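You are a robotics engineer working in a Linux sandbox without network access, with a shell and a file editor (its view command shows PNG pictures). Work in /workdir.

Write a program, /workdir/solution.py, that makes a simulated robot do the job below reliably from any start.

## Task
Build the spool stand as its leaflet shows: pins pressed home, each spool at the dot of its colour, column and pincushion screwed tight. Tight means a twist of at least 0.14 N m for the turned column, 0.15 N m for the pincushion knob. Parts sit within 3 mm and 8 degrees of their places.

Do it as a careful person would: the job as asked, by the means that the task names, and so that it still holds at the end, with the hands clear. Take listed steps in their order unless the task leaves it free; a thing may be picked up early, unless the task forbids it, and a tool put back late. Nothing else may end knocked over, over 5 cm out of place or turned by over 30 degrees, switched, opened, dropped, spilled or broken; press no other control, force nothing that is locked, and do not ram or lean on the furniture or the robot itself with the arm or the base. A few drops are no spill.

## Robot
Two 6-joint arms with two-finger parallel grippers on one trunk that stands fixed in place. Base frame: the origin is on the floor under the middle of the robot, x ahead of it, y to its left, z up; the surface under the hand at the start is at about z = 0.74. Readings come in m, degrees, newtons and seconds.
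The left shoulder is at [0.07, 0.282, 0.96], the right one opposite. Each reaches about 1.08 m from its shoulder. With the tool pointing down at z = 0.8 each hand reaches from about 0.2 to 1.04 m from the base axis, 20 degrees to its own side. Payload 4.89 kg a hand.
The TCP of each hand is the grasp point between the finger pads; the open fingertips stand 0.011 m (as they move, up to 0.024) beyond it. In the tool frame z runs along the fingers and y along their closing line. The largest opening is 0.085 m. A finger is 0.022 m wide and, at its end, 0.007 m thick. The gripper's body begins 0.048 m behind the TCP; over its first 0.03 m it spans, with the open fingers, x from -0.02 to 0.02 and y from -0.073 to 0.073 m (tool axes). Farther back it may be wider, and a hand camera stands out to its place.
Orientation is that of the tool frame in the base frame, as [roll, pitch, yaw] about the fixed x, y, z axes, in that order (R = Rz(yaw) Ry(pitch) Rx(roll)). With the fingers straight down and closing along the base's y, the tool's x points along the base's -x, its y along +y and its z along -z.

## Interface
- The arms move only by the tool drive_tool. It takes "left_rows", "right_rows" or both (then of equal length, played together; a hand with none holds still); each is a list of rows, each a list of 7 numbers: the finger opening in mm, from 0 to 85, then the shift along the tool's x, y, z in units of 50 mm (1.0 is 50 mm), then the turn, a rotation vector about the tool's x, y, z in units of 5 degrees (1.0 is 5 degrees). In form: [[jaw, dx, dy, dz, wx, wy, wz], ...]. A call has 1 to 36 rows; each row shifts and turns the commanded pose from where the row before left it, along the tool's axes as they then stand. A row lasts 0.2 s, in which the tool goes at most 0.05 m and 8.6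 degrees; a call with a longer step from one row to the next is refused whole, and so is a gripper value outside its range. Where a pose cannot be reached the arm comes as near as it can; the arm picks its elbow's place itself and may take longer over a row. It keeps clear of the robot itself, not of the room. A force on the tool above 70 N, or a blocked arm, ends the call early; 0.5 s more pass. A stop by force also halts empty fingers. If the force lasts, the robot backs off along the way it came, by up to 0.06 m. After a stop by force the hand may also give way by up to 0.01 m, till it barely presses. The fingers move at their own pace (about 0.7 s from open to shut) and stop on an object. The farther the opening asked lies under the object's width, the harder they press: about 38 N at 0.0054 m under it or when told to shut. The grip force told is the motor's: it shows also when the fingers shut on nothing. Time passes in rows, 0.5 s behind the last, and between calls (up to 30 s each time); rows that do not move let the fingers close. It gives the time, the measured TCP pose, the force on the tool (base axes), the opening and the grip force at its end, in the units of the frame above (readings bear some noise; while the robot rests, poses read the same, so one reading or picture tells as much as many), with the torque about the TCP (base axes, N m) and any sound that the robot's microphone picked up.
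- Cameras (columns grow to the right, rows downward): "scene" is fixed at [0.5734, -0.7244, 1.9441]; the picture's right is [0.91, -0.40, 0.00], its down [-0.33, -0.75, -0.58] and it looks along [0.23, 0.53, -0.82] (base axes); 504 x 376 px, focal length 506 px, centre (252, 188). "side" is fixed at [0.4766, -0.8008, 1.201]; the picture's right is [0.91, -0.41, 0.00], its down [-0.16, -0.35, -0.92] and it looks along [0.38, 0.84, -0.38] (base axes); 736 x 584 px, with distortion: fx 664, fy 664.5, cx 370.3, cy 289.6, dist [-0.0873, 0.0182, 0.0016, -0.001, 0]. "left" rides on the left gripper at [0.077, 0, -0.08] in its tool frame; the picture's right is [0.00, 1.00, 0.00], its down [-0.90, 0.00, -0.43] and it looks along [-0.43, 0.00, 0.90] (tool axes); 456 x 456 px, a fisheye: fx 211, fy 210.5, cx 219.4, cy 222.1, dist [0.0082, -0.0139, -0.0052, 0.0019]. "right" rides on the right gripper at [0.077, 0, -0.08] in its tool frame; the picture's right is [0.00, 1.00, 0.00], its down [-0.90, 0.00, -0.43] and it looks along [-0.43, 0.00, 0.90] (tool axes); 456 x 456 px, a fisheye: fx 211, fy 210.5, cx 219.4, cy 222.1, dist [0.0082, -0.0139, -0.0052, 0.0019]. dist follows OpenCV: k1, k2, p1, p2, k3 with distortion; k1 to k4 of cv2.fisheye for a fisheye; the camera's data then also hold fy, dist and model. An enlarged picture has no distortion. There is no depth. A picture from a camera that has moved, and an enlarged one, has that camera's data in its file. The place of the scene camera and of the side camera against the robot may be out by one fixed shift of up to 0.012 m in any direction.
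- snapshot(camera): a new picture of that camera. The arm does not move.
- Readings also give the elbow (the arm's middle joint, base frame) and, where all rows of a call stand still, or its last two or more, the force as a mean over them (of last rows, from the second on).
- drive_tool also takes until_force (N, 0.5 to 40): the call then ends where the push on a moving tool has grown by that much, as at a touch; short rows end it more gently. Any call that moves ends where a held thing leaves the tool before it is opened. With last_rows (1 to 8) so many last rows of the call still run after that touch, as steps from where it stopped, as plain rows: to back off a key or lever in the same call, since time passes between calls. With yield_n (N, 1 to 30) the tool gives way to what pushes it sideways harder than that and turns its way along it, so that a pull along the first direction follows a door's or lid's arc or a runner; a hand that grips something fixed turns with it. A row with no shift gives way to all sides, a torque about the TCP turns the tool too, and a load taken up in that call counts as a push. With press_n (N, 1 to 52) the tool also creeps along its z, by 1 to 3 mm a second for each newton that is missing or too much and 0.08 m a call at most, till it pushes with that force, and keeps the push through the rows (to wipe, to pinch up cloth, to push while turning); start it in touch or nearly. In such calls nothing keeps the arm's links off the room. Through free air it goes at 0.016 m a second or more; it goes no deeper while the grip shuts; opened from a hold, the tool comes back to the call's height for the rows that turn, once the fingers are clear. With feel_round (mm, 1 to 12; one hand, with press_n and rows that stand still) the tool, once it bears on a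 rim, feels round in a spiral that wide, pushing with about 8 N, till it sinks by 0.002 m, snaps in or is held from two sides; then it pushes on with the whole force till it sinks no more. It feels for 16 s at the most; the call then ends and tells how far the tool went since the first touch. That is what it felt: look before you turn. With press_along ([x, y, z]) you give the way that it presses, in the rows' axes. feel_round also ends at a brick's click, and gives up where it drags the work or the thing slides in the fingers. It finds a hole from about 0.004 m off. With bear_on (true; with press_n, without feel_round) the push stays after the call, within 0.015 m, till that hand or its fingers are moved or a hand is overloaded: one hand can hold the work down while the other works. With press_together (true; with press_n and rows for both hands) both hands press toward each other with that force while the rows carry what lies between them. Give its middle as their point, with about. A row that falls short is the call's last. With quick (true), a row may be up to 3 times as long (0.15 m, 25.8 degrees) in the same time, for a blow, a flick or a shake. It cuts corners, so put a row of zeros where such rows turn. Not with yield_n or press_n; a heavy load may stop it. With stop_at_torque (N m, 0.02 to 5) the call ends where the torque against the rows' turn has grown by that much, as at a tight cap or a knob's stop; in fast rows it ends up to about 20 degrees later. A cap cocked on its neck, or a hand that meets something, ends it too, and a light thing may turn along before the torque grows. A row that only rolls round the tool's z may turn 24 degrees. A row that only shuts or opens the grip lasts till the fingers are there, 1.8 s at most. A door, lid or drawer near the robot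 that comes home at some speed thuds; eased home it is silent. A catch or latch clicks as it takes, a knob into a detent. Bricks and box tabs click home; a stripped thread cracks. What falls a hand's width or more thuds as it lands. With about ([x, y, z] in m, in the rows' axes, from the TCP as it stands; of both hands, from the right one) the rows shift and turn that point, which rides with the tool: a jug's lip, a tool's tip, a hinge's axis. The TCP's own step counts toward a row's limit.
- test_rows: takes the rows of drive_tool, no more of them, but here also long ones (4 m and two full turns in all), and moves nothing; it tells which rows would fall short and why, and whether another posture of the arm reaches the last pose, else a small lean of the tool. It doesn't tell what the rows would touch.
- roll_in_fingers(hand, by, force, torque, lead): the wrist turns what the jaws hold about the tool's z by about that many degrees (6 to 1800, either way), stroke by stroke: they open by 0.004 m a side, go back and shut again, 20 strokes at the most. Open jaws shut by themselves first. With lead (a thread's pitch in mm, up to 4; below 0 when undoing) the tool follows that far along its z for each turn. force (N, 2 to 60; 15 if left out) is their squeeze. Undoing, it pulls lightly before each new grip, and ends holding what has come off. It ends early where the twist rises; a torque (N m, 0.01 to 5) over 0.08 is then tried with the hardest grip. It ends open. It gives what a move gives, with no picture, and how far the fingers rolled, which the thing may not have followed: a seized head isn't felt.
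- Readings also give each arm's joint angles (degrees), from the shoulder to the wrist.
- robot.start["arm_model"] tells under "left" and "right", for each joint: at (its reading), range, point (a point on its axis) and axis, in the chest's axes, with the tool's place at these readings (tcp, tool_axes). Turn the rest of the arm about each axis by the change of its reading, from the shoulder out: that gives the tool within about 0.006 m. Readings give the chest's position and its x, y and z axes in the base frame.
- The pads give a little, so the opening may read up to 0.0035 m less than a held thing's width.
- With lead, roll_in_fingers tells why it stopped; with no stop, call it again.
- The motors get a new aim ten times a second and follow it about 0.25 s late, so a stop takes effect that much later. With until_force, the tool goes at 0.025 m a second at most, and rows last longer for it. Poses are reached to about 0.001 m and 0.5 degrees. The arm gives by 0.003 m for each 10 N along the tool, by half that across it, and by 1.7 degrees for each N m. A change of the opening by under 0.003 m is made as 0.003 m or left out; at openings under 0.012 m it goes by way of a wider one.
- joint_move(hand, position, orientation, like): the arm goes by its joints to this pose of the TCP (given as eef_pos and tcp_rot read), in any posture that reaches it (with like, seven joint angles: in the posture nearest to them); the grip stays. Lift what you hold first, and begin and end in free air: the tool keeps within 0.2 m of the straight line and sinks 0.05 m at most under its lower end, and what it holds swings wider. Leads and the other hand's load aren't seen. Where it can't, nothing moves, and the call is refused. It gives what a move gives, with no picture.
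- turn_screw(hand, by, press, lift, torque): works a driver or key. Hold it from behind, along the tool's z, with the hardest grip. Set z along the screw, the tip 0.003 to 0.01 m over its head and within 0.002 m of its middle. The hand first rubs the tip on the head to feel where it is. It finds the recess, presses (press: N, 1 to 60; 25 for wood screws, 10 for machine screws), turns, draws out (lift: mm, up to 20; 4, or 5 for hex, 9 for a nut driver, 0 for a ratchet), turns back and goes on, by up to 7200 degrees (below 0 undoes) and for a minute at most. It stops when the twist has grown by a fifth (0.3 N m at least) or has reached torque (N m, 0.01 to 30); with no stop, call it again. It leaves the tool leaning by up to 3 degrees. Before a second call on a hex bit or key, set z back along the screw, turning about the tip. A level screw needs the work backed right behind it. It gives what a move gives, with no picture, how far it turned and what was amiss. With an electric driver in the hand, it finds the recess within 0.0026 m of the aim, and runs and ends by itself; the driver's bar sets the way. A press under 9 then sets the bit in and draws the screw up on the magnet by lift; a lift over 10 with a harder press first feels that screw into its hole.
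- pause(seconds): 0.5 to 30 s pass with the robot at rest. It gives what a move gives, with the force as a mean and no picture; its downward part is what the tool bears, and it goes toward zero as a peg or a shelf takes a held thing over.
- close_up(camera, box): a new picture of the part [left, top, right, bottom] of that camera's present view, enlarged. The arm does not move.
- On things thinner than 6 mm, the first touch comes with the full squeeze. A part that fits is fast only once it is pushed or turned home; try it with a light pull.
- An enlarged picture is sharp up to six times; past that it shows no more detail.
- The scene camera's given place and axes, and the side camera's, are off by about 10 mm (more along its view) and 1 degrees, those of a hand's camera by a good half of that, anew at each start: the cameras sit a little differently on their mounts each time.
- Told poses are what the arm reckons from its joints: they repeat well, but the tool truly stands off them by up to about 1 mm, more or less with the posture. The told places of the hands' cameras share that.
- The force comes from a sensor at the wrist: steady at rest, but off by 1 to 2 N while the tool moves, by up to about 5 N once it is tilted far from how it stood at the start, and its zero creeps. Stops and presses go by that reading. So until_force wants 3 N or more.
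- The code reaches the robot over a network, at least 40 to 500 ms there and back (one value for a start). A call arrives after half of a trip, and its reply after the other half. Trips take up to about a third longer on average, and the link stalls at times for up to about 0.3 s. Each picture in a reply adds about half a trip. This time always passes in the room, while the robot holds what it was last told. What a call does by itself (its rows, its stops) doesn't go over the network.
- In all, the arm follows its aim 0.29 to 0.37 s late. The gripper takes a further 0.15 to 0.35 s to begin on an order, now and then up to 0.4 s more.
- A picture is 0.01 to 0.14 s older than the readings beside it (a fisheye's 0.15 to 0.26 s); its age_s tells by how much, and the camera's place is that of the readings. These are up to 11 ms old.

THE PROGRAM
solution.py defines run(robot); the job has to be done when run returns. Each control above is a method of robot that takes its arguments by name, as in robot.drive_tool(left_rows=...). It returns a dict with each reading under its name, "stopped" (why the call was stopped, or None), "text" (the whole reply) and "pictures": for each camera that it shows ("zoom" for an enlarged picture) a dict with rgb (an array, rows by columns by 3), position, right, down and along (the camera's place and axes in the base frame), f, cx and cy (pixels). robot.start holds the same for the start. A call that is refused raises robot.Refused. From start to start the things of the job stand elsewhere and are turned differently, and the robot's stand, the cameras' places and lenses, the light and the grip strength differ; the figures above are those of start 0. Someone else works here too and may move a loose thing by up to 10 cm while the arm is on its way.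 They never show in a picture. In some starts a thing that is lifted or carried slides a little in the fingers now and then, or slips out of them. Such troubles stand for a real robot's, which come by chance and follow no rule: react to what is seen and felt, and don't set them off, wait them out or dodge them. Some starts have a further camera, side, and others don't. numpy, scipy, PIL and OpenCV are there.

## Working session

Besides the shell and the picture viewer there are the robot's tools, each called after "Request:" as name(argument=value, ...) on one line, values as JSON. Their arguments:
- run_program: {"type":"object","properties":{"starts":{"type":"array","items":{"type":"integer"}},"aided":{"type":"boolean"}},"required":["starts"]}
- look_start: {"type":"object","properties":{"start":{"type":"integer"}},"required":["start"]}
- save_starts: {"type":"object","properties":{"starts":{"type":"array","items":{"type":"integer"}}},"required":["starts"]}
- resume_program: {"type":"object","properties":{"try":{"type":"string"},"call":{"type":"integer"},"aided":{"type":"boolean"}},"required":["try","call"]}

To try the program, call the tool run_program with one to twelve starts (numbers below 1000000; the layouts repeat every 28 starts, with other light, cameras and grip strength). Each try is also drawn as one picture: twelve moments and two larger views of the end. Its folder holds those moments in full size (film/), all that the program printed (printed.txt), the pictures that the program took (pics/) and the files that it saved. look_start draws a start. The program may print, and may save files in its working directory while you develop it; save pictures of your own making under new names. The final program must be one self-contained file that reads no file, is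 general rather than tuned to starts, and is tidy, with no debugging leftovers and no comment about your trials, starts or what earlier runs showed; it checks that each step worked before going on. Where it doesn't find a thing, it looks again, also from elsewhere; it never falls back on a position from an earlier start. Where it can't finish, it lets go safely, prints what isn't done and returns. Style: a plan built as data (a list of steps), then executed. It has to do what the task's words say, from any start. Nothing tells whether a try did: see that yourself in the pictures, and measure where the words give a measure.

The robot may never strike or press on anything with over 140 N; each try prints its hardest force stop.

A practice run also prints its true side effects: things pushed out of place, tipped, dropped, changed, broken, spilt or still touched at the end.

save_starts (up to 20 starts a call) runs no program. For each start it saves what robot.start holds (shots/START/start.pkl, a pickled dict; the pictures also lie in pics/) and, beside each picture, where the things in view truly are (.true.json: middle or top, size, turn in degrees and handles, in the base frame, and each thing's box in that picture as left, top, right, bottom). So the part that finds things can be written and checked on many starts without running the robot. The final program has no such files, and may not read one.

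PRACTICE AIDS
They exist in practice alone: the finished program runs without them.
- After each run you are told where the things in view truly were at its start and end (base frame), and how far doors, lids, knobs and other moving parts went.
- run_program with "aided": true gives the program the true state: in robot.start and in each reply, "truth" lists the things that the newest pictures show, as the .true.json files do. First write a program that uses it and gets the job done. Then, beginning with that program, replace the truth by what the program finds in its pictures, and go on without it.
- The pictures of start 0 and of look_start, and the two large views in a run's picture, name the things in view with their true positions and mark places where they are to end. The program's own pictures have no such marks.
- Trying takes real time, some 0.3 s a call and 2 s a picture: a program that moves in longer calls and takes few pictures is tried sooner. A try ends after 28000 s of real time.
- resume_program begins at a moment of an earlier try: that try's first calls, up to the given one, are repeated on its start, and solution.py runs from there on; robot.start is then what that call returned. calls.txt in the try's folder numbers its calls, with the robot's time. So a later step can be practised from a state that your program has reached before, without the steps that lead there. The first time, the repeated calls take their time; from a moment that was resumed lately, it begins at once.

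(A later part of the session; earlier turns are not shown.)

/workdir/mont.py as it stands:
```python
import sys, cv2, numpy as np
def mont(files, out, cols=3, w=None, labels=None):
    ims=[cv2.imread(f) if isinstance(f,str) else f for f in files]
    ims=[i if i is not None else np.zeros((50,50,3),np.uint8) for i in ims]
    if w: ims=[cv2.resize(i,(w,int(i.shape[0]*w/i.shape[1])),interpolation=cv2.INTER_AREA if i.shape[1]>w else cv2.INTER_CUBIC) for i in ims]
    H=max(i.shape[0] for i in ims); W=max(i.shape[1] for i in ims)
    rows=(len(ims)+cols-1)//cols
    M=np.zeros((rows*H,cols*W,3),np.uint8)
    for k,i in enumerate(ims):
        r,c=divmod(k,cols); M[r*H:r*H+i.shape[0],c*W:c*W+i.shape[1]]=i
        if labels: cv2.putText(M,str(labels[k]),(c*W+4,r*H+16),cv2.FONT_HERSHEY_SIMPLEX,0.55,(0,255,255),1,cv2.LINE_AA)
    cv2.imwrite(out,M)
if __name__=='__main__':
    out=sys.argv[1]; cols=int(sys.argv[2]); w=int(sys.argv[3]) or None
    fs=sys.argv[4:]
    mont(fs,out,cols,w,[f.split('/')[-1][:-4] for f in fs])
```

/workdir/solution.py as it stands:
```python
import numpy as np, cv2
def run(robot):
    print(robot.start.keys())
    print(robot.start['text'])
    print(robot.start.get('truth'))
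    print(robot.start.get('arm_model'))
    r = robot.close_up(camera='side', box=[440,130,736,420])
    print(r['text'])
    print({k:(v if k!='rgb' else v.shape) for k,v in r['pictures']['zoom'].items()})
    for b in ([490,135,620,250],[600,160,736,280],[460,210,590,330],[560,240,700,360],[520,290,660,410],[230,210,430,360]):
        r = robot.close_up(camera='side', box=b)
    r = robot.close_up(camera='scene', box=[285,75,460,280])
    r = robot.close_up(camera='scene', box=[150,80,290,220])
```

View /workdir/tmp/a.png

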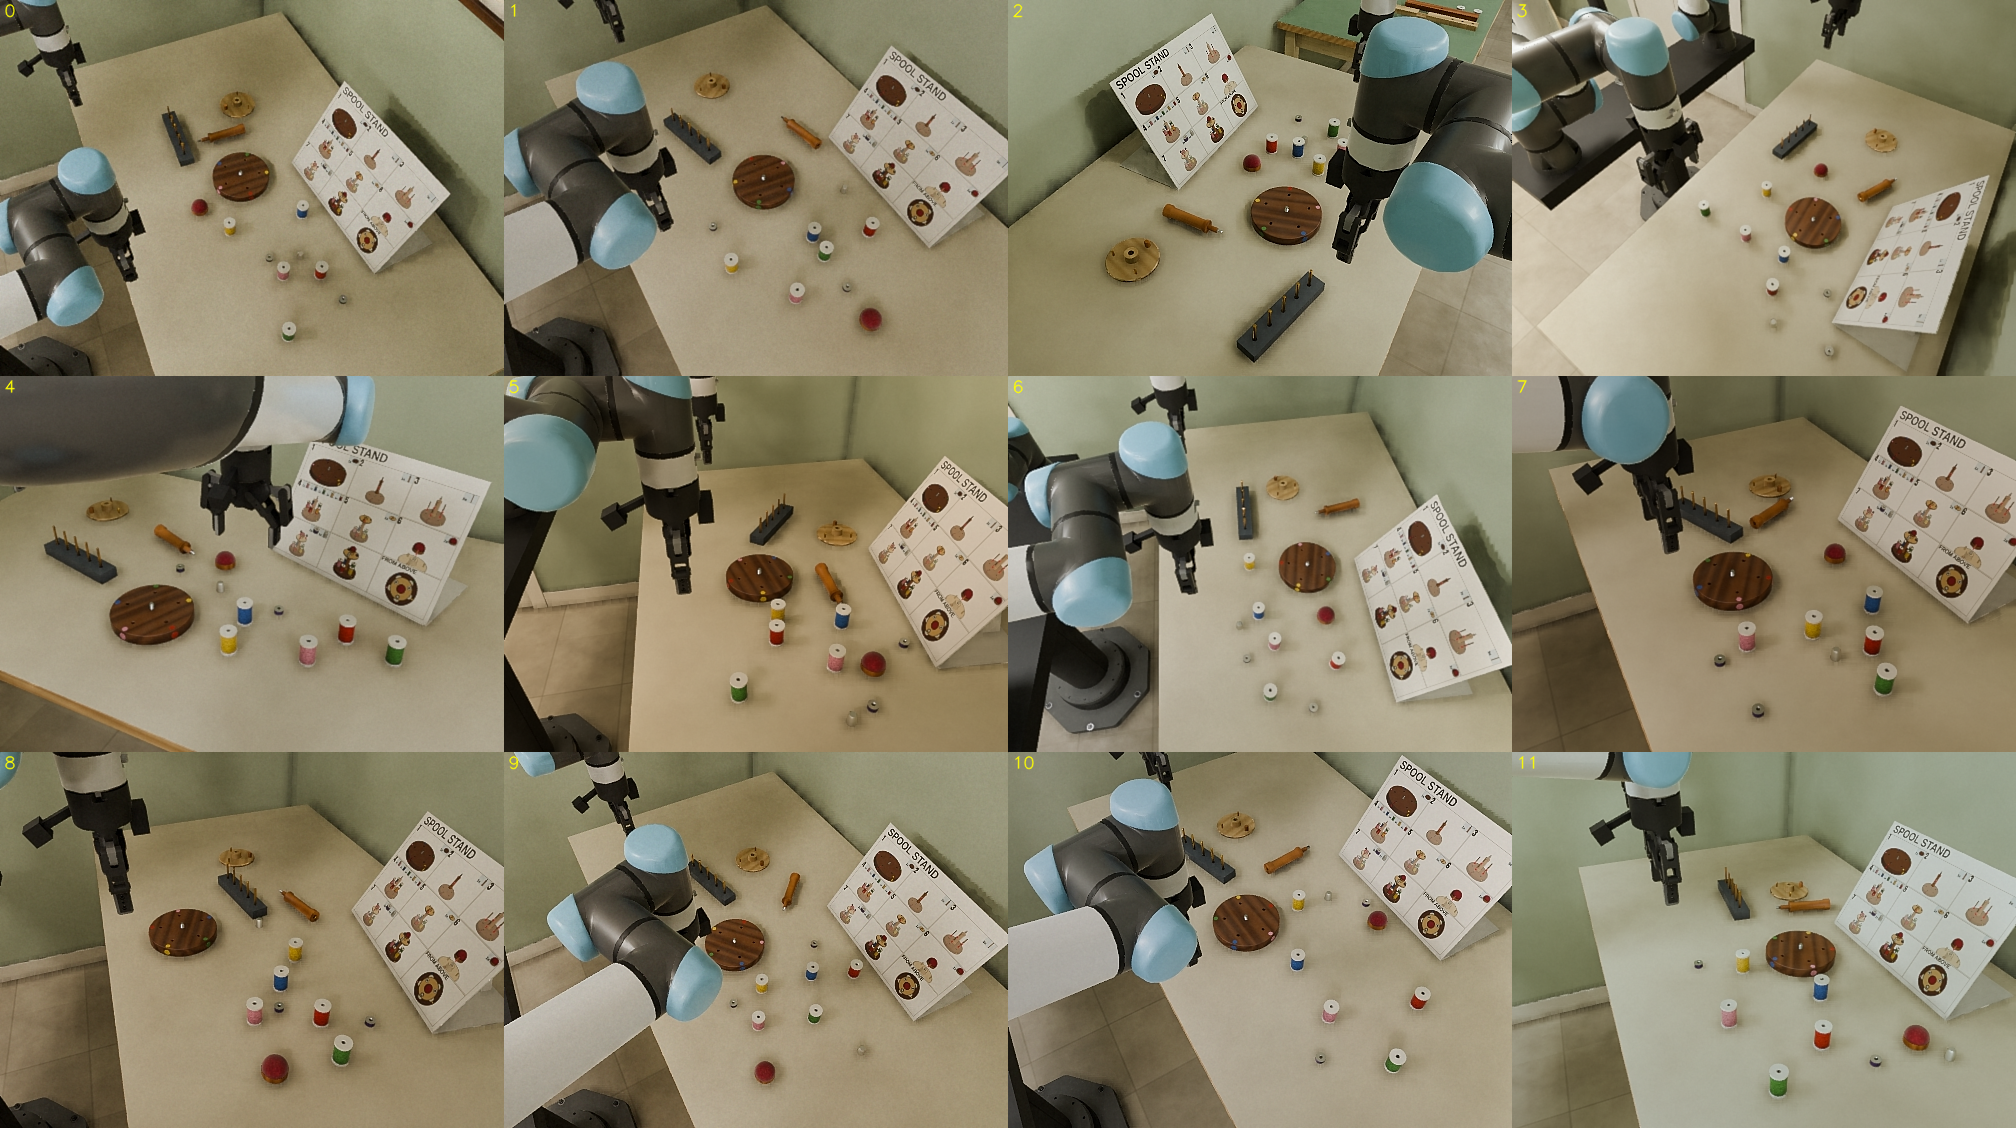

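```bash
cd /workdir; cat > truthlib.py <<'EOF'
import json, glob, pickle, numpy as np
def truth(s):
    out=[]
    for f in glob.glob(f'shots/{s}/pics/*.true.json'):
        for t in json.load(open(f))['things']:
            if not any(o['name']==t['name'] and o['centre']==t['centre'] for o in out): out.append(t)
    return out
def start(s): return pickle.load(open(f'shots/{s}/start.pkl','rb'))
EOF
python3 -c "
from truthlib import *
import collections
R=collections.defaultdict(list)
for s in range(28):
    T=truth(s); st=start(s)
    g=lambda n:[t for t in T if n in t['name']]
    f=lambda t:'(%.3f %.3f %.3f y%d t%d)'%(*t['centre'],t['yaw'],t['tilt'])
    print(s,len(T),'base',f(g('base')[0]),'col',f(g('column')[0]),'deck',f(g('deck')[0]),'knob',f(g('knob')[0]),'pins',len(g('spool pin')),f(g('spool pin')[0]) if g('spool pin') else '')
    for t in T: R[t['name']].append(t['centre']+t['size']+[t['tilt']])
for k,v in R.items():
    v=np.array(v); print(k,len(v),v.min(0),v.max(0))
for s in range(28):
    st=start(s); print(s,st['left_eef_pos'],st['right_eef_pos'],st['left_tcp_rot'],st['right_tcp_rot'],st['chest position'],list(st['pictures']), [ (st['pictures'][c]['rgb'].shape[:2],st['pictures'][c]['f']) for c in ('left','right','scene')], st['pictures']['scene']['position'])
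"
```

```text
0 16 base (0.893 0.123 0.758 y-1 t0) col (0.898 0.296 0.756 y153 t90) deck (0.999 0.407 0.753 y-83 t0) knob (0.744 0.068 0.759 y-40 t0) pins 4 (0.773 0.422 0.781 y178 t0)
1 16 base (0.840 -0.063 0.758 y175 t0) col (1.026 0.037 0.756 y82 t90) deck (0.901 0.353 0.753 y37 t0) knob (0.845 -0.502 0.759 y-28 t0) pins 4 (0.725 0.254 0.781 y-167 t0)
2 16 base (0.762 0.018 0.758 y22 t0) col (0.934 0.150 0.756 y-161 t90) deck (0.989 0.298 0.753 y-9 t0) knob (0.924 -0.094 0.759 y5 t0) pins 4 (0.660 0.331 0.781 y168 t0)
3 16 base (0.863 -0.130 0.758 y-85 t0) col (0.978 0.099 0.756 y77 t90) deck (0.898 0.320 0.753 y-122 t0) knob (0.787 0.061 0.759 y-86 t0) pins 4 (0.648 0.222 0.781 y173 t0)
4 16 base (0.681 -0.037 0.758 y-26 t0) col (0.935 0.064 0.756 y-122 t90) deck (1.014 0.336 0.753 y-127 t0) knob (0.911 -0.083 0.759 y-105 t0) pins 4 (0.790 0.305 0.781 y167 t0)
5 16 base (0.739 0.009 0.758 y-77 t0) col (0.900 -0.064 0.756 y-102 t90) deck (1.000 0.173 0.753 y169 t0) knob (0.904 -0.307 0.759 y-5 t0) pins 4 (0.877 0.318 0.781 y142 t0)
6 16 base (0.880 -0.012 0.758 y-104 t0) col (1.026 0.197 0.756 y-166 t90) deck (0.869 0.328 0.753 y-154 t0) knob (0.897 -0.175 0.759 y-3 t0) pins 4 (0.726 0.309 0.781 y176 t0)
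7 16 base (0.711 0.001 0.758 y57 t0) col (0.913 0.195 0.756 y24 t90) deck (0.968 0.326 0.753 y10 t0) knob (0.951 -0.024 0.759 y-38 t0) pins 4 (0.715 0.313 0.781 y-158 t0)
8 16 base (0.629 0.061 0.758 y-111 t0) col (0.944 0.074 0.756 y114 t90) deck (0.877 0.401 0.753 y68 t0) knob (0.695 -0.386 0.759 y-132 t0) pins 4 (0.803 0.249 0.781 y-170 t0)
9 16 base (0.738 0.088 0.758 y131 t0) col (0.977 0.174 0.756 y-127 t90) deck (0.957 0.374 0.753 y17 t0) knob (0.629 -0.267 0.759 y-113 t0) pins 4 (0.764 0.422 0.781 y-168 t0)
10 16 base (0.747 -0.010 0.758 y94 t0) col (0.963 0.128 0.756 y-1 t90) deck (0.910 0.343 0.753 y21 t0) knob (1.030 -0.178 0.759 y-59 t0) pins 4 (0.738 0.329 0.781 y-165 t0)
11 16 base (0.886 0.061 0.758 y66 t0) col (0.996 0.262 0.756 y155 t90) deck (1.013 0.381 0.753 y98 t0) knob (0.955 -0.280 0.759 y-95 t0) pins 4 (0.841 0.463 0.781 y174 t0)
12 16 base (0.875 0.128 0.758 y12 t0) col (0.863 0.320 0.756 y-140 t90) deck (1.033 0.411 0.753 y161 t0) knob (0.785 -0.022 0.759 y-90 t0) pins 4 (0.662 0.437 0.781 y-144 t0)
13 16 base (0.862 0.007 0.758 y-2 t0) col (0.875 0.210 0.756 y-175 t90) deck (0.831 0.366 0.753 y40 t0) knob (0.668 0.016 0.759 y78 t0) pins 4 (0.649 0.257 0.781 y-169 t0)
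14 16 base (0.753 0.047 0.758 y-162 t0) col (0.965 0.255 0.756 y-120 t90) deck (0.855 0.435 0.753 y74 t0) knob (0.862 0.201 0.759 y-28 t0) pins 4 (0.716 0.363 0.781 y180 t0)
15 16 base (0.740 0.100 0.758 y-127 t0) col (0.960 0.234 0.756 y58 t90) deck (0.971 0.350 0.753 y-98 t0) knob (0.691 -0.066 0.759 y-115 t0) pins 4 (0.805 0.438 0.781 y-170 t0)
16 16 base (0.850 0.040 0.758 y-90 t0) col (0.889 0.199 0.756 y170 t90) deck (1.090 0.238 0.753 y153 t0) knob (0.870 -0.094 0.759 y31 t0) pins 4 (0.860 0.408 0.781 y159 t0)
17 16 base (0.772 0.010 0.758 y158 t0) col (1.024 0.223 0.756 y18 t90) deck (0.880 0.327 0.753 y-95 t0) knob (0.931 -0.256 0.759 y158 t0) pins 4 (0.732 0.314 0.781 y154 t0)
18 16 base (0.702 0.060 0.758 y111 t0) col (0.959 0.204 0.756 y16 t90) deck (0.996 0.372 0.753 y-125 t0) knob (0.905 -0.401 0.759 y-35 t0) pins 4 (0.771 0.389 0.781 y168 t0)
19 16 base (0.661 0.164 0.758 y-68 t0) col (0.927 0.194 0.756 y-67 t90) deck (0.912 0.469 0.753 y-112 t0) knob (1.028 -0.319 0.759 y96 t0) pins 4 (0.728 0.482 0.781 y-157 t0)
20 16 base (0.811 0.177 0.758 y8 t0) col (0.869 0.306 0.816 y176 t0) deck (1.018 0.359 0.753 y-115 t0) knob (0.674 -0.155 0.759 y120 t0) pins 4 (0.802 0.476 0.781 y-176 t0)
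21 16 base (0.850 0.029 0.758 y-85 t0) col (0.848 0.165 0.756 y0 t90) deck (0.902 0.345 0.753 y-114 t0) knob (0.990 0.127 0.759 y-12 t0) pins 4 (0.703 0.369 0.781 y157 t0)
22 16 base (0.796 0.052 0.758 y-1 t0) col (1.025 0.176 0.756 y-50 t90) deck (0.939 0.332 0.753 y97 t0) knob (0.957 0.020 0.759 y135 t0) pins 4 (0.729 0.391 0.781 y-159 t0)
23 16 base (0.878 0.049 0.758 y-69 t0) col (1.091 0.157 0.756 y-37 t90) deck (1.108 0.347 0.753 y180 t0) knob (0.842 -0.283 0.759 y-81 t0) pins 4 (0.922 0.384 0.781 y175 t0)
24 16 base (0.717 0.000 0.758 y34 t0) col (0.918 0.172 0.756 y121 t90) deck (0.968 0.339 0.753 y-161 t0) knob (1.057 -0.423 0.759 y92 t0) pins 4 (0.778 0.331 0.781 y167 t0)
25 16 base (0.737 -0.005 0.758 y137 t0) col (0.975 0.183 0.756 y3 t90) deck (0.889 0.341 0.753 y4 t0) knob (0.890 -0.438 0.759 y94 t0) pins 4 (0.774 0.352 0.781 y160 t0)
26 16 base (0.875 0.023 0.758 y-134 t0) col (0.859 0.199 0.756 y-132 t90) deck (0.777 0.367 0.753 y-100 t0) knob (0.994 -0.349 0.759 y65 t0) pins 4 (0.707 0.233 0.781 y148 t0)
27 16 base (0.759 0.046 0.758 y-5 t0) col (0.928 0.156 0.756 y-32 t90) deck (1.050 0.147 0.753 y176 t0) knob (0.916 -0.333 0.759 y179 t0) pins 4 (0.760 0.394 0.781 y-169 t0)
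spool stand base 28 [ 0.629 -0.13   0.758  0.168  0.168  0.037  0.   ] [0.893 0.177 0.758 0.168 0.168 0.037 0.   ]
red quilting spool 28 [ 0.693 -0.41   0.765  0.032  0.032  0.05   0.   ] [ 0.988 -0.065  0.765  0.032  0.032  0.05   0.   ]
yellow quilting spool 28 [ 0.646 -0.235  0.765  0.032  0.032  0.05   0.   ] [0.915 0.061 0.765 0.032 0.032 0.05  0.   ]
green quilting spool 28 [ 0.573 -0.506  0.765  0.032  0.032  0.05   0.   ] [ 0.897 -0.102  0.765  0.032  0.032  0.05   0.   ]
blue quilting spool 28 [ 0.716 -0.276  0.765  0.032  0.032  0.05   0.   ] [1.001 0.037 0.765 0.032 0.032 0.05  0.   ]
pink quilting spool 28 [ 0.648 -0.373  0.765  0.032  0.032  0.05   0.   ] [ 0.988 -0.009  0.765  0.032  0.032  0.05   0.   ]
bobbin deck 28 [0.777 0.147 0.753 0.116 0.116 0.026 0.   ] [1.108 0.469 0.753 0.116 0.116 0.026 0.   ]
steel thimble 28 [ 0.634 -0.439  0.751  0.019  0.019  0.023  0.   ] [1.012 0.038 0.751 0.019 0.019 0.023 0.   ]
full bobbin 56 [ 0.601 -0.42   0.746  0.021  0.021  0.012  0.   ] [1.071 0.123 0.746 0.021 0.021 0.012 0.   ]
turned column 28 [ 0.848 -0.064  0.756  0.032  0.032  0.152  0.   ] [1.091e+00 3.200e-01 8.160e-01 3.200e-02 3.200e-02 1.520e-01 9.000e+01]
pincushion knob 28 [ 0.629 -0.502  0.759  0.048  0.048  0.038  0.   ] [1.057 0.201 0.759 0.048 0.048 0.038 0.   ]
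brass spool pin 112 [0.633 0.103 0.781 0.006 0.006 0.07  0.   ] [0.922 0.482 0.781 0.006 0.006 0.07  0.   ]
0 [0.5323, 0.3199, 1.066] [0.5282, -0.1866, 1.0621] [180.0, 0.1, 179.8] [179.9, 0.0, 179.9] [-0.0002, 0.0001, 0.9602] ['scene', 'right', 'left', 'side'] [((456, 456), 211.0), ((456, 456), 211.0), ((376, 504), 506.2)] [ 0.5734 -0.7244  1.9441]
1 [0.6477, 0.3298, 1.0565] [0.5317, -0.1774, 1.0299] [-179.9, 0.0, 180.0] [-180.0, 0.0, 180.0] [0.0001, -0.0, 0.9601] ['scene', 'right', 'left', 'side'] [((456, 456), 211.0), ((456, 456), 211.0), ((376, 504), 418.4)] [ 0.4785 -0.6055  1.6616]
2 [0.5432, 0.245, 1.0558] [0.7308, -0.3052, 0.9855] [-180.0, 0.0, 179.9] [-180.0, 0.0, 179.8] [-0.0, 0.0, 0.9601] ['scene', 'right', 'left', 'side'] [((456, 456), 211.0), ((456, 456), 211.0), ((376, 504), 450.1)] [0.468  0.6558 1.5358]
3 [0.6626, 0.2816, 1.0782] [0.6419, -0.3777, 1.0837] [179.9, 0.0, 180.0] [-179.9, 0.1, -179.9] [0.0001, 0.0, 0.9599] ['scene', 'right', 'left', 'side'] [((456, 456), 211.0), ((456, 456), 211.0), ((376, 504), 327.7)] [ 1.0506 -0.633   1.622 ]
4 [0.6237, 0.2262, 1.0141] [0.6611, -0.255, 1.0016] [-180.0, 0.0, -180.0] [180.0, 0.1, 180.0] [-0.0001, 0.0001, 0.9599] ['scene', 'right', 'left', 'side'] [((456, 456), 211.0), ((456, 456), 211.0), ((376, 504), 516.5)] [ 0.0223 -0.5511  1.4073]
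5 [0.645, 0.2565, 0.9858] [0.5628, -0.2752, 1.0132] [179.9, 0.1, -179.9] [-180.0, 0.0, 179.9] [-0.0002, -0.0, 0.9601] ['scene', 'right', 'left', 'side'] [((456, 456), 211.0), ((456, 456), 211.0), ((376, 504), 415.8)] [ 0.5749 -0.7935  1.3814]
6 [0.5741, 0.2307, 1.0623] [0.5816, -0.1832, 1.0821] [180.0, 0.1, 180.0] [-180.0, 0.0, 179.9] [-0.0002, 0.0, 0.9599] ['scene', 'right', 'left', 'side'] [((456, 456), 211.0), ((456, 456), 211.0), ((376, 504), 361.4)] [ 0.6699 -0.5462  1.6396]
7 [0.6448, 0.2896, 1.0526] [0.5372, -0.1597, 1.0373] [180.0, 0.0, 179.9] [180.0, 0.0, -180.0] [0.0, -0.0001, 0.9599] ['scene', 'right', 'left', 'side'] [((456, 456), 211.0), ((456, 456), 211.0), ((376, 504), 506.1)] [ 0.4113 -0.7385  1.44  ]
8 [0.547, 0.2751, 1.0849] [0.511, -0.2306, 1.0682] [180.0, 0.0, -180.0] [-180.0, 0.0, 179.9] [0.0, 0.0, 0.9599] ['scene', 'right', 'left', 'side'] [((456, 456), 211.0), ((456, 456), 211.0), ((376, 504), 418.2)] [ 0.5258 -0.7792  1.3926]
9 [0.5879, 0.3828, 1.01] [0.5517, -0.098, 1.0389] [180.0, 0.0, 179.9] [180.0, 0.0, -180.0] [0.0001, 0.0, 0.9601] ['scene', 'right', 'left', 'side'] [((456, 456), 211.0), ((456, 456), 211.0), ((376, 504), 394.4)] [ 0.4751 -0.4936  1.6621]
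10 [0.6904, 0.2949, 1.0033] [0.5345, -0.1692, 1.0014] [-179.9, 0.0, -180.0] [180.0, 0.0, 179.9] [-0.0, 0.0001, 0.9601] ['scene', 'right', 'left', 'side'] [((456, 456), 211.0), ((456, 456), 211.0), ((376, 504), 441.5)] [ 0.4291 -0.6217  1.6023]
11 [0.5971, 0.4457, 1.024] [0.5569, -0.0613, 1.0456] [-180.0, 0.1, -180.0] [179.9, 0.0, 180.0] [0.0001, 0.0, 0.9599] ['scene', 'right', 'left', 'side'] [((456, 456), 211.0), ((456, 456), 211.0), ((376, 504), 463.2)] [ 0.4389 -0.7319  1.3813]
12 [0.6585, 0.4532, 1.0704] [0.5563, -0.0652, 1.0251] [180.0, 0.0, 180.0] [180.0, 0.0, 180.0] [-0.0001, 0.0, 0.9599] ['scene', 'right', 'left', 'side'] [((456, 456), 211.0), ((456, 456), 211.0), ((376, 504), 374.0)] [ 1.1319 -0.2591  1.6941]
13 [0.6973, 0.3545, 1.0212] [0.6615, -0.2855, 1.0027] [180.0, 0.1, 179.9] [180.0, 0.0, 179.9] [-0.0001, 0.0001, 0.96] ['scene', 'right', 'left', 'side'] [((456, 456), 211.0), ((456, 456), 211.0), ((376, 504), 388.8)] [ 0.7975 -0.5419  1.6589]
14 [0.6921, 0.301, 1.0545] [0.6136, -0.1525, 1.0885] [180.0, 0.0, 180.0] [180.0, 0.0, 179.9] [-0.0001, 0.0002, 0.9601] ['scene', 'right', 'left', 'side'] [((456, 456), 211.0), ((456, 456), 211.0), ((376, 504), 498.8)] [ 0.2791 -0.5616  1.446 ]
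15 [0.6765, 0.3448, 0.985] [0.5344, -0.1691, 1.0918] [180.0, 0.0, 179.9] [-180.0, 0.0, -180.0] [-0.0001, 0.0, 0.96] ['scene', 'right', 'left', 'side'] [((456, 456), 211.0), ((456, 456), 211.0), ((376, 504), 355.8)] [ 0.6239 -0.5024  1.6261]
16 [0.6803, 0.3751, 1.0308] [0.6738, -0.2645, 1.0492] [-180.0, 0.1, 179.9] [-180.0, 0.0, 180.0] [-0.0, -0.0, 0.9601] ['scene', 'right', 'left', 'side'] [((456, 456), 211.0), ((456, 456), 211.0), ((376, 504), 377.2)] [ 0.8785 -0.5825  1.614 ]
17 [0.5799, 0.222, 1.0448] [0.5637, -0.2643, 0.9903] [-179.9, 0.0, -180.0] [180.0, -0.1, 179.9] [-0.0001, 0.0002, 0.96] ['scene', 'right', 'left', 'side'] [((456, 456), 211.0), ((456, 456), 211.0), ((376, 504), 371.9)] [ 0.873  -0.741   1.4788]
18 [0.6945, 0.3686, 1.0464] [0.5277, -0.1891, 0.9993] [-180.0, 0.0, 180.0] [180.0, 0.0, -180.0] [-0.0002, 0.0002, 0.9601] ['scene', 'right', 'left', 'side'] [((456, 456), 211.0), ((456, 456), 211.0), ((376, 504), 383.3)] [ 0.6401 -0.5919  1.6987]
19 [0.5583, 0.4028, 1.0447] [0.6411, -0.0847, 1.0052] [179.9, 0.0, 180.0] [-180.0, 0.0, 180.0] [-0.0001, -0.0001, 0.9601] ['scene', 'right', 'left', 'side'] [((456, 456), 211.0), ((456, 456), 211.0), ((376, 504), 330.5)] [ 0.9753 -0.5776  1.5652]
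20 [0.67, 0.4177, 1.0514] [0.5494, -0.1094, 1.0824] [180.0, 0.0, 179.7] [179.9, 0.0, -180.0] [0.0002, -0.0, 0.9599] ['scene', 'right', 'left', 'side'] [((456, 456), 211.0), ((456, 456), 211.0), ((376, 504), 373.5)] [ 0.6507 -0.4261  1.5662]
21 [0.6333, 0.3015, 1.0706] [0.6114, -0.1934, 1.0661] [180.0, 0.0, 180.0] [-180.0, 0.0, 180.0] [0.0001, 0.0001, 0.9599] ['scene', 'right', 'left', 'side'] [((456, 456), 211.0), ((456, 456), 211.0), ((376, 504), 516.5)] [ 0.2542 -0.9292  1.562 ]
22 [0.5215, 0.3585, 1.0625] [0.6671, -0.2223, 1.015] [180.0, 0.1, 179.9] [-180.0, 0.0, -180.0] [-0.0001, 0.0002, 0.96] ['scene', 'right', 'left', 'side'] [((456, 456), 211.0), ((456, 456), 211.0), ((376, 504), 445.5)] [0.6058 0.7792 1.4134]
23 [0.5166, 0.316, 1.0122] [0.6196, -0.1981, 1.053] [-180.0, 0.0, 180.0] [180.0, 0.1, 180.0] [0.0, -0.0, 0.9602] ['scene', 'right', 'left', 'side'] [((456, 456), 211.0), ((456, 456), 211.0), ((376, 504), 408.1)] [ 0.6647 -0.837   1.453 ]
24 [0.6179, 0.3153, 1.055] [0.6222, -0.2804, 1.0213] [180.0, 0.1, 179.9] [179.9, 0.0, 180.0] [-0.0, 0.0001, 0.96] ['scene', 'right', 'left', 'side'] [((456, 456), 211.0), ((456, 456), 211.0), ((376, 504), 402.7)] [0.6366 0.5923 1.6748]
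25 [0.6571, 0.2958, 1.0524] [0.6971, -0.3055, 1.0271] [-180.0, 0.0, -180.0] [180.0, -0.1, -179.9] [0.0, -0.0001, 0.96] ['scene', 'right', 'left', 'side'] [((456, 456), 211.0), ((456, 456), 211.0), ((376, 504), 516.5)] [ 1.1223 -1.0174  1.6653]
26 [0.5897, 0.2524, 1.0091] [0.7048, -0.2609, 0.9886] [-180.0, 0.0, 180.0] [-180.0, -0.1, 180.0] [0.0001, 0.0001, 0.96] ['scene', 'right', 'left', 'side'] [((456, 456), 211.0), ((456, 456), 211.0), ((376, 504), 391.2)] [ 1.1252 -0.6577  1.4631]
27 [0.5429, 0.2549, 1.0296] [0.5339, -0.1716, 1.0818] [-180.0, 0.1, -179.9] [180.0, 0.0, -180.0] [-0.0002, -0.0002, 0.96] ['scene', 'right', 'left', 'side'] [((456, 456), 211.0), ((456, 456), 211.0), ((376, 504), 462.1)] [ 0.4582 -0.6963  1.351 ]
```

```bash
cd /workdir; python3 -c "
from mont import *
mont([f'shots/{i}/pics/000_scene.png' for i in range(12,28)],'tmp/a.png',4,None,list(range(12,28)))
from truthlib import *
for s in range(28):
    p=start(s)['pictures']['side']; print(s,p['position'],p['along'],p['f'],p['rgb'].shape,p.get('dist'))
"
```

```text
0 [ 0.4766 -0.8008  1.201 ] [ 0.3803  0.8422 -0.3821] 664.0 (584, 736, 3) [-0.0873  0.0182  0.0016 -0.001   0.    ]
1 [ 0.1339 -0.7451  1.1288] [ 0.6736  0.6881 -0.2697] 571.9 (584, 736, 3) [-0.0873  0.0182  0.0016 -0.001   0.    ]
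2 [ 0.3224 -0.7646  1.2655] [ 0.4502  0.7858 -0.4241] 594.5 (584, 736, 3) [-0.0873  0.0182  0.0016 -0.001   0.    ]
3 [ 0.3671 -1.2962  1.1684] [ 0.2973  0.928  -0.2245] 713.7 (584, 736, 3) [-0.0873  0.0182  0.0016 -0.001   0.    ]
4 [-0.1211 -1.0739  1.1275] [ 0.6609  0.7281 -0.1818] 713.7 (584, 736, 3) [-0.0873  0.0182  0.0016 -0.001   0.    ]
5 [ 0.0476 -1.0636  1.1199] [ 0.5801  0.7872 -0.2092] 713.7 (584, 736, 3) [-0.0873  0.0182  0.0016 -0.001   0.    ]
6 [ 0.1299 -1.0011  1.3448] [ 0.5131  0.7654 -0.3883] 713.7 (584, 736, 3) [-0.0873  0.0182  0.0016 -0.001   0.    ]
7 [0.1195 0.7045 1.1759] [ 0.6307 -0.7169 -0.2971] 531.8 (584, 736, 3) [-0.0873  0.0182  0.0016 -0.001   0.    ]
8 [ 0.0117 -0.5862  1.0912] [ 0.7738  0.5894 -0.2319] 600.4 (584, 736, 3) [-0.0873  0.0182  0.0016 -0.001   0.    ]
9 [-0.2554 -0.7522  1.2221] [ 0.789   0.5512 -0.2714] 713.7 (584, 736, 3) [-0.0873  0.0182  0.0016 -0.001   0.    ]
10 [0.2001 0.6783 1.1766] [ 0.6213 -0.7139 -0.323 ] 532.3 (584, 736, 3) [-0.0873  0.0182  0.0016 -0.001   0.    ]
11 [-0.0732 -1.3573  1.4381] [ 0.4944  0.8041 -0.3303] 713.7 (584, 736, 3) [-0.0873  0.0182  0.0016 -0.001   0.    ]
12 [ 0.3455 -0.7332  1.0641] [ 0.3825  0.9042 -0.19  ] 605.6 (584, 736, 3) [-0.0873  0.0182  0.0016 -0.001   0.    ]
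13 [ 0.2354 -1.1341  1.1756] [ 0.3806  0.8873 -0.2607] 713.7 (584, 736, 3) [-0.0873  0.0182  0.0016 -0.001   0.    ]
14 [0.2089 0.7143 1.2614] [ 0.6061 -0.6738 -0.4227] 548.3 (584, 736, 3) [-0.0873  0.0182  0.0016 -0.001   0.    ]
15 [ 0.4525 -0.7873  1.0588] [ 0.3943  0.8879 -0.2369] 677.9 (584, 736, 3) [-0.0873  0.0182  0.0016 -0.001   0.    ]
16 [ 0.2437 -1.0311  1.3435] [ 0.4577  0.8029 -0.382 ] 713.7 (584, 736, 3) [-0.0873  0.0182  0.0016 -0.001   0.    ]
17 [ 0.2999 -0.7716  1.0894] [ 0.5359  0.8027 -0.2616] 599.2 (584, 736, 3) [-0.0873  0.0182  0.0016 -0.001   0.    ]
18 [0.2301 0.7447 1.3113] [ 0.5925 -0.6722 -0.4439] 582.8 (584, 736, 3) [-0.0873  0.0182  0.0016 -0.001   0.    ]
19 [ 0.3731 -1.1186  1.2574] [ 0.3232  0.8971 -0.3013] 713.7 (584, 736, 3) [-0.0873  0.0182  0.0016 -0.001   0.    ]
20 [ 0.6867 -1.0537  1.1725] [ 0.1228  0.9595 -0.2536] 713.7 (584, 736, 3) [-0.0873  0.0182  0.0016 -0.001   0.    ]
21 [0.3719 0.8259 1.1529] [ 0.4613 -0.8229 -0.3317] 612.0 (584, 736, 3) [-0.0873  0.0182  0.0016 -0.001   0.    ]
22 [ 0.1028 -0.9306  1.37  ] [ 0.5385  0.7512 -0.3819] 713.7 (584, 736, 3) [-0.0873  0.0182  0.0016 -0.001   0.    ]
23 [-0.0242 -1.0113  1.2217] [ 0.6059  0.7484 -0.2697] 713.7 (584, 736, 3) [-0.0873  0.0182  0.0016 -0.001   0.    ]
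24 [-0.0121 -1.0409  1.2937] [ 0.6074  0.7251 -0.3246] 713.7 (584, 736, 3) [-0.0873  0.0182  0.0016 -0.001   0.    ]
25 [ 0.2309 -0.7092  1.2377] [ 0.5999  0.6823 -0.4179] 575.1 (584, 736, 3) [-0.0873  0.0182  0.0016 -0.001   0.    ]
26 [ 0.4688 -0.8811  1.1054] [ 0.3214  0.8903 -0.3226] 647.6 (584, 736, 3) [-0.0873  0.0182  0.0016 -0.001   0.    ]
27 [0.2258 0.6974 1.0863] [ 0.5855 -0.7718 -0.2479] 635.8 (584, 736, 3) [-0.0873  0.0182  0.0016 -0.001   0.    ]
```

View /workdir/tmp/a.png

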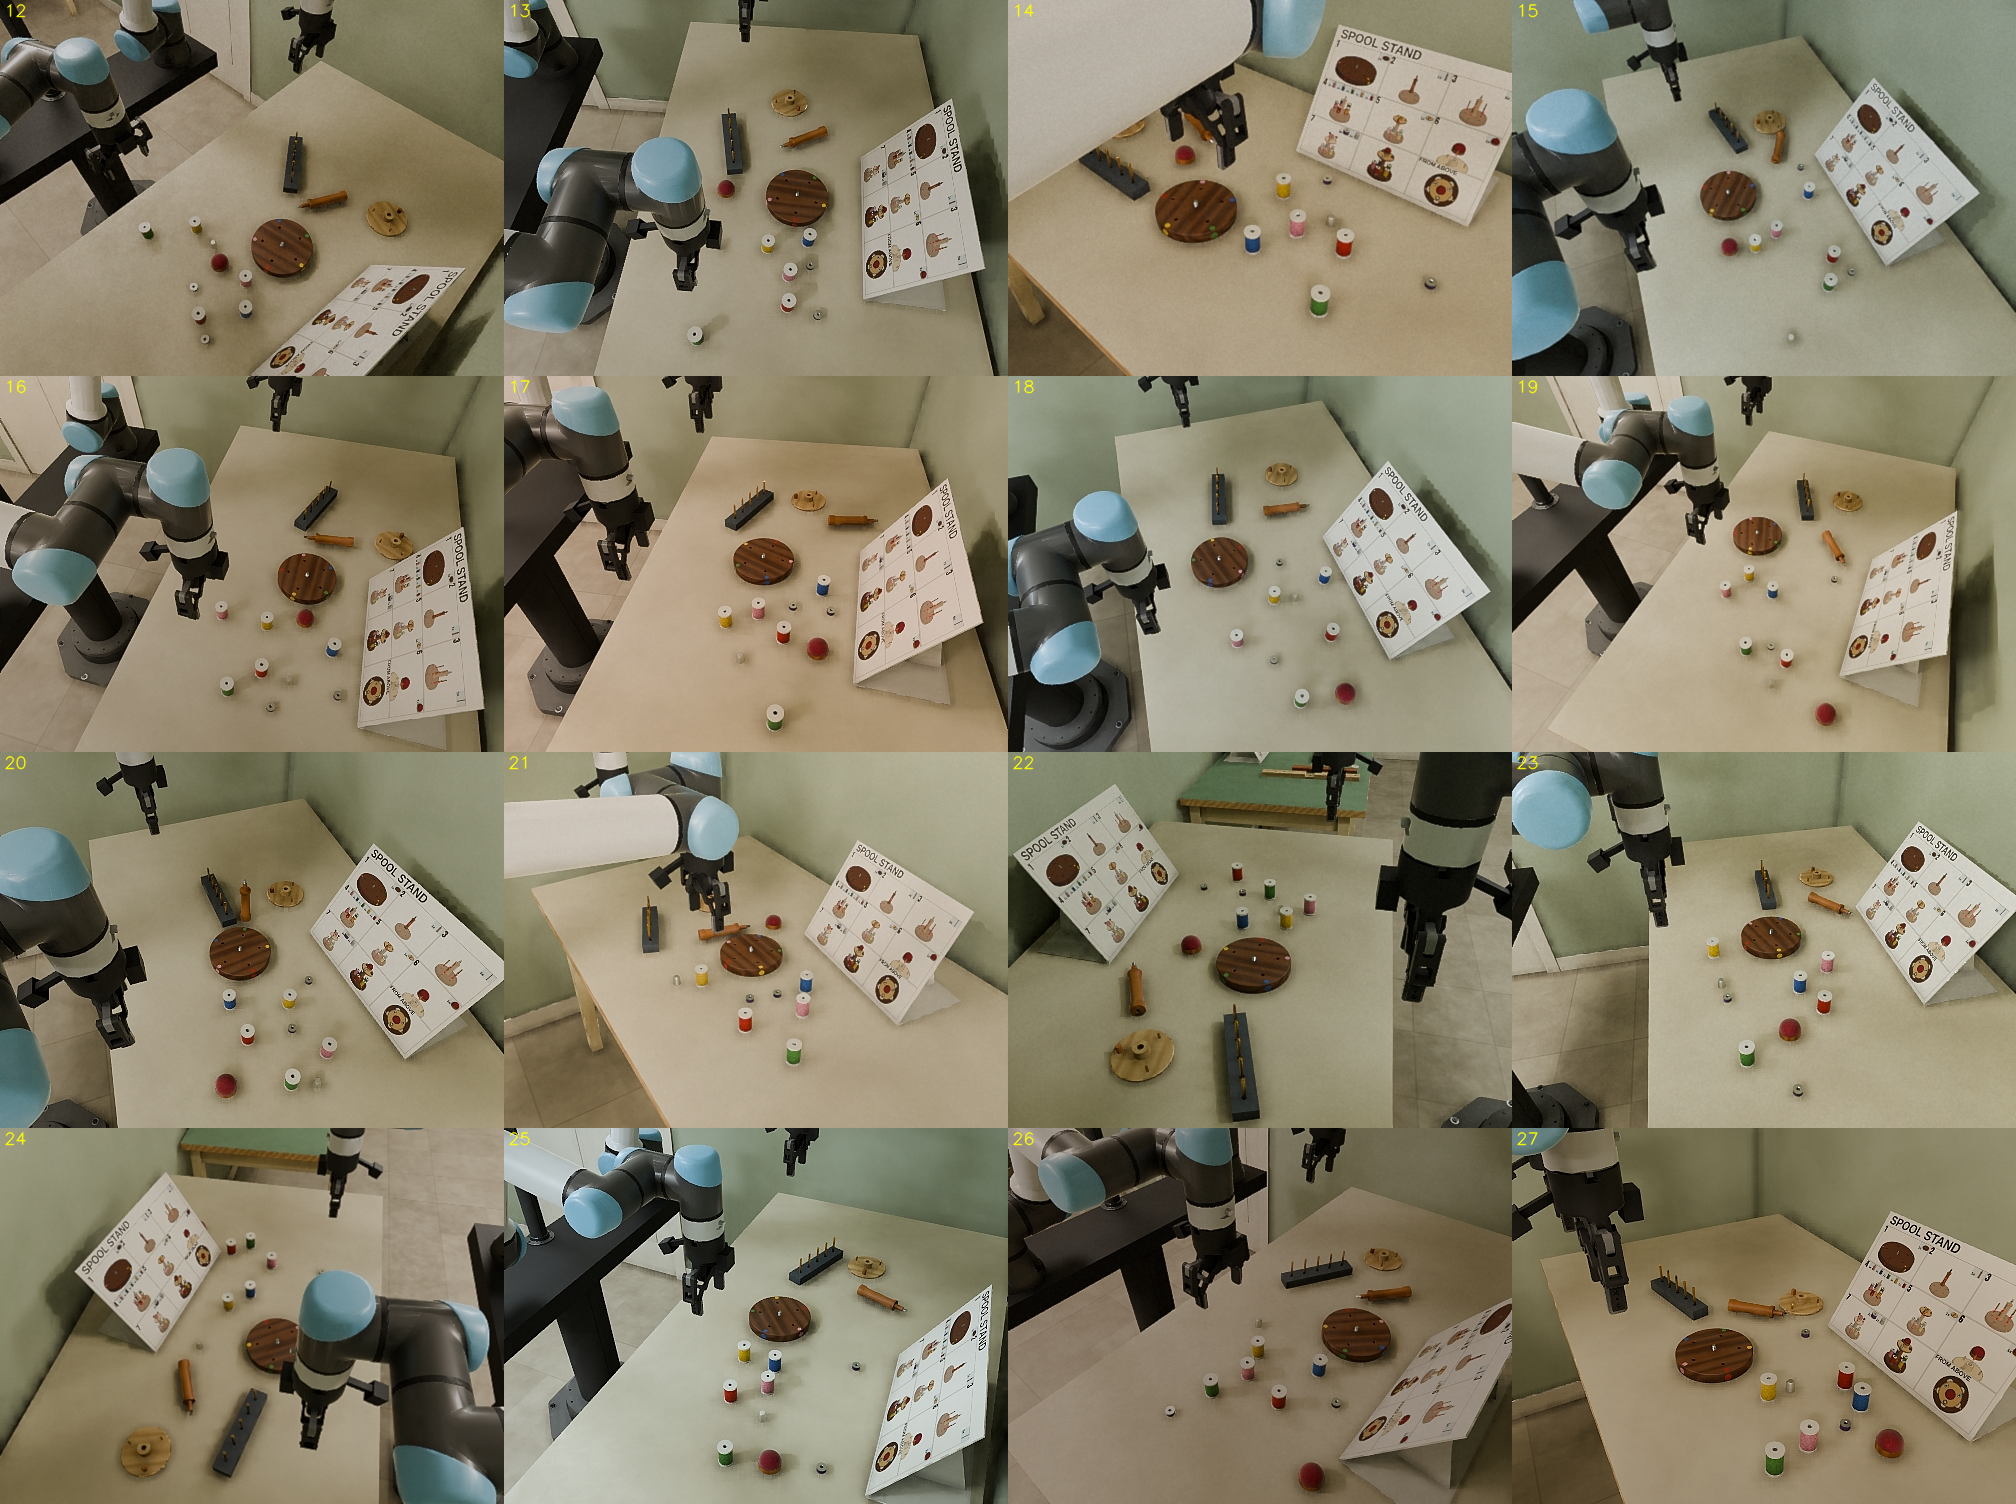

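```bash
cd /workdir; cat > lib0.py <<'EOF'
import time, math, pickle
import numpy as np, cv2
from scipy.spatial.transform import Rotation as Rot
np.set_printoptions(precision=4, suppress=True, linewidth=160)
def pose(r,h):
    return np.array(r[h+'_eef_pos'],float), Rot.from_euler('xyz',r[h+'_tcp_rot'],degrees=True).as_matrix()
def down(yaw,tilt=0,tdir=0):
    """tool x at heading yaw (deg); z leaning by tilt toward heading tdir"""
    a=math.radians(yaw); x=np.array([math.cos(a),math.sin(a),0]); z=np.array([0,0,-1.]); R=np.column_stack([x,np.cross(z,x),z])
    t=math.radians(tdir); ax=np.array([math.sin(t),-math.cos(t),0])
    return Rot.from_rotvec(ax*math.radians(tilt)).as_matrix()@R
class B:
    def __init__(s,robot):
        s.robot=robot; s.r=robot.start; s.jaw={h:min(85,robot.start[h+'_finger_gap']*1000) for h in('left','right')}
    def call(s,name,**k):
        t=time.time(); r=getattr(s.robot,name)(**k)
        if 'left_eef_pos' in r: s.r=r
        s.dt=time.time()-t
        return r
    def rows(s,h,p,R,jaw,step=0.04,turn=8,p0=None,R0=None):
        if p0 is None: p0,R0=pose(s.r,h)
        rv=Rot.from_matrix(R0.T@R).as_rotvec(); d=np.array(p)-p0
        n=max(1,int(math.ceil(max(np.linalg.norm(d)/step,np.degrees(np.linalg.norm(rv))/turn))))
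        out=[]; Rc=R0
        for i in range(n):
            out.append([float(jaw),*(Rc.T@d/n/0.05),*(np.degrees(rv)/n/5)])
            Rc=Rc@Rot.from_rotvec(rv/n).as_matrix()
        return [[float(v) for v in r] for r in out]
    def move(s,h,p,R=None,jaw=None,step=0.04,turn=8,**k):
        if R is None: R=pose(s.r,h)[1]
        if jaw is not None: s.jaw[h]=jaw
        rows=s.rows(h,p,R,s.jaw[h],step,turn)
        for i in range(0,len(rows),36):
            r=s.call('drive_tool',**{h+'_rows':rows[i:i+36]},**k)
            if r['stopped']: break
        q,Q=pose(s.r,h)
        print('move',h,np.round(p,4),'err mm',np.round((q-p)*1000,1),'deg %.2f'%np.degrees(Rot.from_matrix(Q.T@R).magnitude()),'F',r[h+'_ft_force'],'T',r[h+'_ft_torque'],'gap',r[h+'_finger_gap'],r['stopped'],'t',r['t'],'dt %.1f'%s.dt,list(r.get('pictures',{})))
        return r
    def grip(s,h,jaw):
        s.jaw[h]=jaw
        r=s.call('drive_tool',**{h+'_rows':[[jaw,0,0,0,0,0,0]]})
        print('grip',h,jaw,'gap',r[h+'_finger_gap'],'gf',r[h+'_grip_force'],'F',r[h+'_ft_force'],r['stopped'],'t',r['t'])
        return r
EOF
cat > exp.py <<'EOF'
def run(robot):
    b=B(robot)
    r=b.move('left',[0.80,0.13,0.92],down(180))
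    print(r['text'])
    r=b.call('snapshot',camera='left'); print(r['text'],b.dt, r.keys())
    for box in ([110,110,330,330],[160,190,280,310],[182,220,258,296]):
        r=b.call('close_up',camera='left',box=box); print(r['text'],b.dt,r.keys(),{k:(v if k!='rgb' else v.shape) for k,v in r['pictures']['zoom'].items()})
    r=b.move('left',[0.86,0.13,0.90],down(180,25,0))
    r=b.call('snapshot',camera='left')
    r=b.move('left',[0.92,0.0,1.0],down(180,45,0))
    r=b.call('snapshot',camera='left')
    r=b.move('left',[0.6,0.2,0.9],down(180))
    r=b.call('close_up',camera='side',box=[0,0,300,300])
    r=b.move('left',[0.6,0.2,0.9],down(90))
    r=b.call('close_up',camera='side',box=[0,0,300,300])
    r=b.call('test_rows',left_rows=[[85,0,10,0,0,0,0]]); print(r)
EOF
cat lib0.py exp.py > solution.py
```

```text
(no output)
```

Request:
run_program(starts=[0], aided=true)

```text
start 0: the program ran to its end; ended at 14 s after 14 calls; force stops 0; side effects: none; picture: runs/004_start0/film.png
truly, at the start (base frame, m): spool stand base middle [0.893, 0.123, 0.758], turned -1.0 degrees; red quilting spool middle [0.961, -0.248, 0.765], turned -79.0 degrees; yellow quilting spool middle [0.796, -0.033, 0.765], turned -30.0 degrees; green quilting spool middle [0.815, -0.36, 0.765], turned 114.0 degrees; blue quilting spool middle [1.001, -0.064, 0.765], turned 19.0 degrees; pink quilting spool middle [0.872, -0.211, 0.765], turned 103.0 degrees; bobbin deck middle [0.999, 0.407, 0.753], turned -83.0 degrees; steel thimble middle [0.937, -0.182, 0.751], turned 77.0 degrees; full bobbin middle [0.859, -0.153, 0.746], turned 53.0 degrees; full bobbin middle [0.98, -0.334, 0.746], turned 164.0 degrees; turned column middle [0.898, 0.296, 0.756],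 turned 153.0 degrees; pincushion knob middle [0.744, 0.068, 0.759], turned -40.0 degrees; brass spool pin middle [0.773, 0.422, 0.781], turned 178.0 degrees; brass spool pin middle [0.772, 0.382, 0.781], turned 178.0 degrees; brass spool pin middle [0.77, 0.342, 0.781], turned 178.0 degrees; brass spool pin middle [0.768, 0.302, 0.781], turned 178.0 degrees
truly, at the end (base frame, m): spool stand base middle [0.893, 0.123, 0.758], turned -1.0 degrees; red quilting spool middle [0.961, -0.248, 0.765], turned -79.0 degrees; yellow quilting spool middle [0.796, -0.033, 0.765], turned -30.0 degrees; green quilting spool middle [0.815, -0.36, 0.765], turned 114.0 degrees; blue quilting spool middle [1.001, -0.064, 0.765], turned 19.0 degrees; pink quilting spool middle [0.872, -0.211, 0.765], turned 103.0 degrees; bobbin deck middle [0.999, 0.407, 0.753], turned -83.0 degrees; steel thimble middle [0.937, -0.182, 0.751], turned 77.0 degrees; full bobbin middle [0.859, -0.153, 0.746], turned 53.0 degrees; full bobbin middle [0.98, -0.334, 0.746], turned 164.0 degrees; turned column middle [0.898, 0.296, 0.756], turned 153.0 degrees; pincushion knob middle [0.744, 0.068, 0.759], turned -40.0 degrees; brass spool pin middle [0.773, 0.422, 0.781], turned 178.0 degrees; brass spool pin middle [0.772, 0.382, 0.781], turned 178.0 degrees; brass spool pin middle [0.77, 0.342, 0.781], turned 178.0 degrees; brass spool pin middle [0.768, 0.302, 0.781], turned 178.0 degrees
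 at its end (1 is at the shoulder); short by 0.161 m and 0.0 degrees; no clear posture reaches the last pose from here)', 'truth': [{'name': 'spool stand base', 'centre': [0.893, 0.123, 0.758], 'size': [0.168, 0.168, 0.037], 'yaw': -1.0, 'tilt': 0, 'foot_top_z': [0.74, 0.777]}, {'name': 'red quilting spool', 'centre': [0.961, -0.248, 0.765], 'size': [0.032, 0.032, 0.05], 'yaw': -79.0, 'tilt': 0, 'foot_top_z': [0.74, 0.79]}, {'name': 'yellow quilting spool', 'centre': [0.796, -0.033, 0.765], 'size': [0.032, 0.032, 0.05], 'yaw': -30.0, 'tilt': 0, 'foot_top_z': [0.74, 0.79]}, {'name': 'green quilting spool', 'centre': [0.815, -0.36, 0.765], 'size': [0.032, 0.032, 0.05], 'yaw': 114.0, 'tilt': 0, 'foot_top_z': [0.74, 0.79]}, {'name': 'blue quilting spool', 'centre': [1.001, -0.064, 0.765], 'size': [0.032, 0.032, 0.05], 'yaw': 19.0, 'tilt': 0, 'foot_top_z': [0.74, 0.79]}, {'name': 'pink quilting spool', 'centre': [0.872, -0.211, 0.765], 'size': [0.032, 0.032, 0.05], 'yaw': 103.0, 'tilt': 0, 'foot_top_z': [0.74, 0.79]}, {'name': 'bobbin deck', 'centre': [0.999, 0.407, 0.753], 'size': [0.116, 0.116, 0.026], 'yaw': -83.0, 'tilt': 0, 'foot_top_z': [0.74, 0.766]}, {'name': 'steel thimble', 'centre': [0.937, -0.182, 0.751], 'size': [0.019, 0.019, 0.023], 'yaw': 77.0, 'tilt': 0, 'foot_top_z': [0.74, 0.763]}, {'name': 'full bobbin', 'centre': [0.859, -0.153, 0.746], 'size': [0.021, 0.021, 0.012], 'yaw': 53.0, 'tilt': 0, 'foot_top_z': [0.74, 0.752]}, {'name': 'full bobbin', 'centre': [0.98, -0.334, 0.746], 'size': [0.021, 0.021, 0.012], 'yaw': 164.0, 'tilt': 0, 'foot_top_z': [0.74, 0.752]}, {'name': 'turned column', 'centre': [0.898, 0.296, 0.756], 'size': [0.032, 0.032, 0.152], 'yaw': 153.0, 'tilt': 90, 'foot_top_z': [0.74, 0.772]}, {'name': 'pincushion knob', 'centre': [0.744, 0.068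, 0.759], 'size': [0.048, 0.048, 0.038], 'yaw': -40.0, 'tilt': 0, 'foot_top_z': [0.74, 0.777]}, {'name': 'brass spool pin', 'centre': [0.773, 0.422, 0.781], 'size': [0.006, 0.006, 0.07], 'yaw': 178.0, 'tilt': 0, 'foot_top_z': [0.746, 0.816]}, {'name': 'brass spool pin', 'centre': [0.772, 0.382, 0.781], 'size': [0.006, 0.006, 0.07], 'yaw': 178.0, 'tilt': 0, 'foot_top_z': [0.746, 0.816]}, {'name': 'brass spool pin', 'centre': [0.77, 0.342, 0.781], 'size': [0.006, 0.006, 0.07], 'yaw': 178.0, 'tilt': 0, 'foot_top_z': [0.746, 0.816]}, {'name': 'brass spool pin', 'centre': [0.768, 0.302, 0.781], 'size': [0.006, 0.006, 0.07], 'yaw': 178.0, 'tilt': 0, 'foot_top_z': [0.746, 0.816]}], 'pictures': {}}
```

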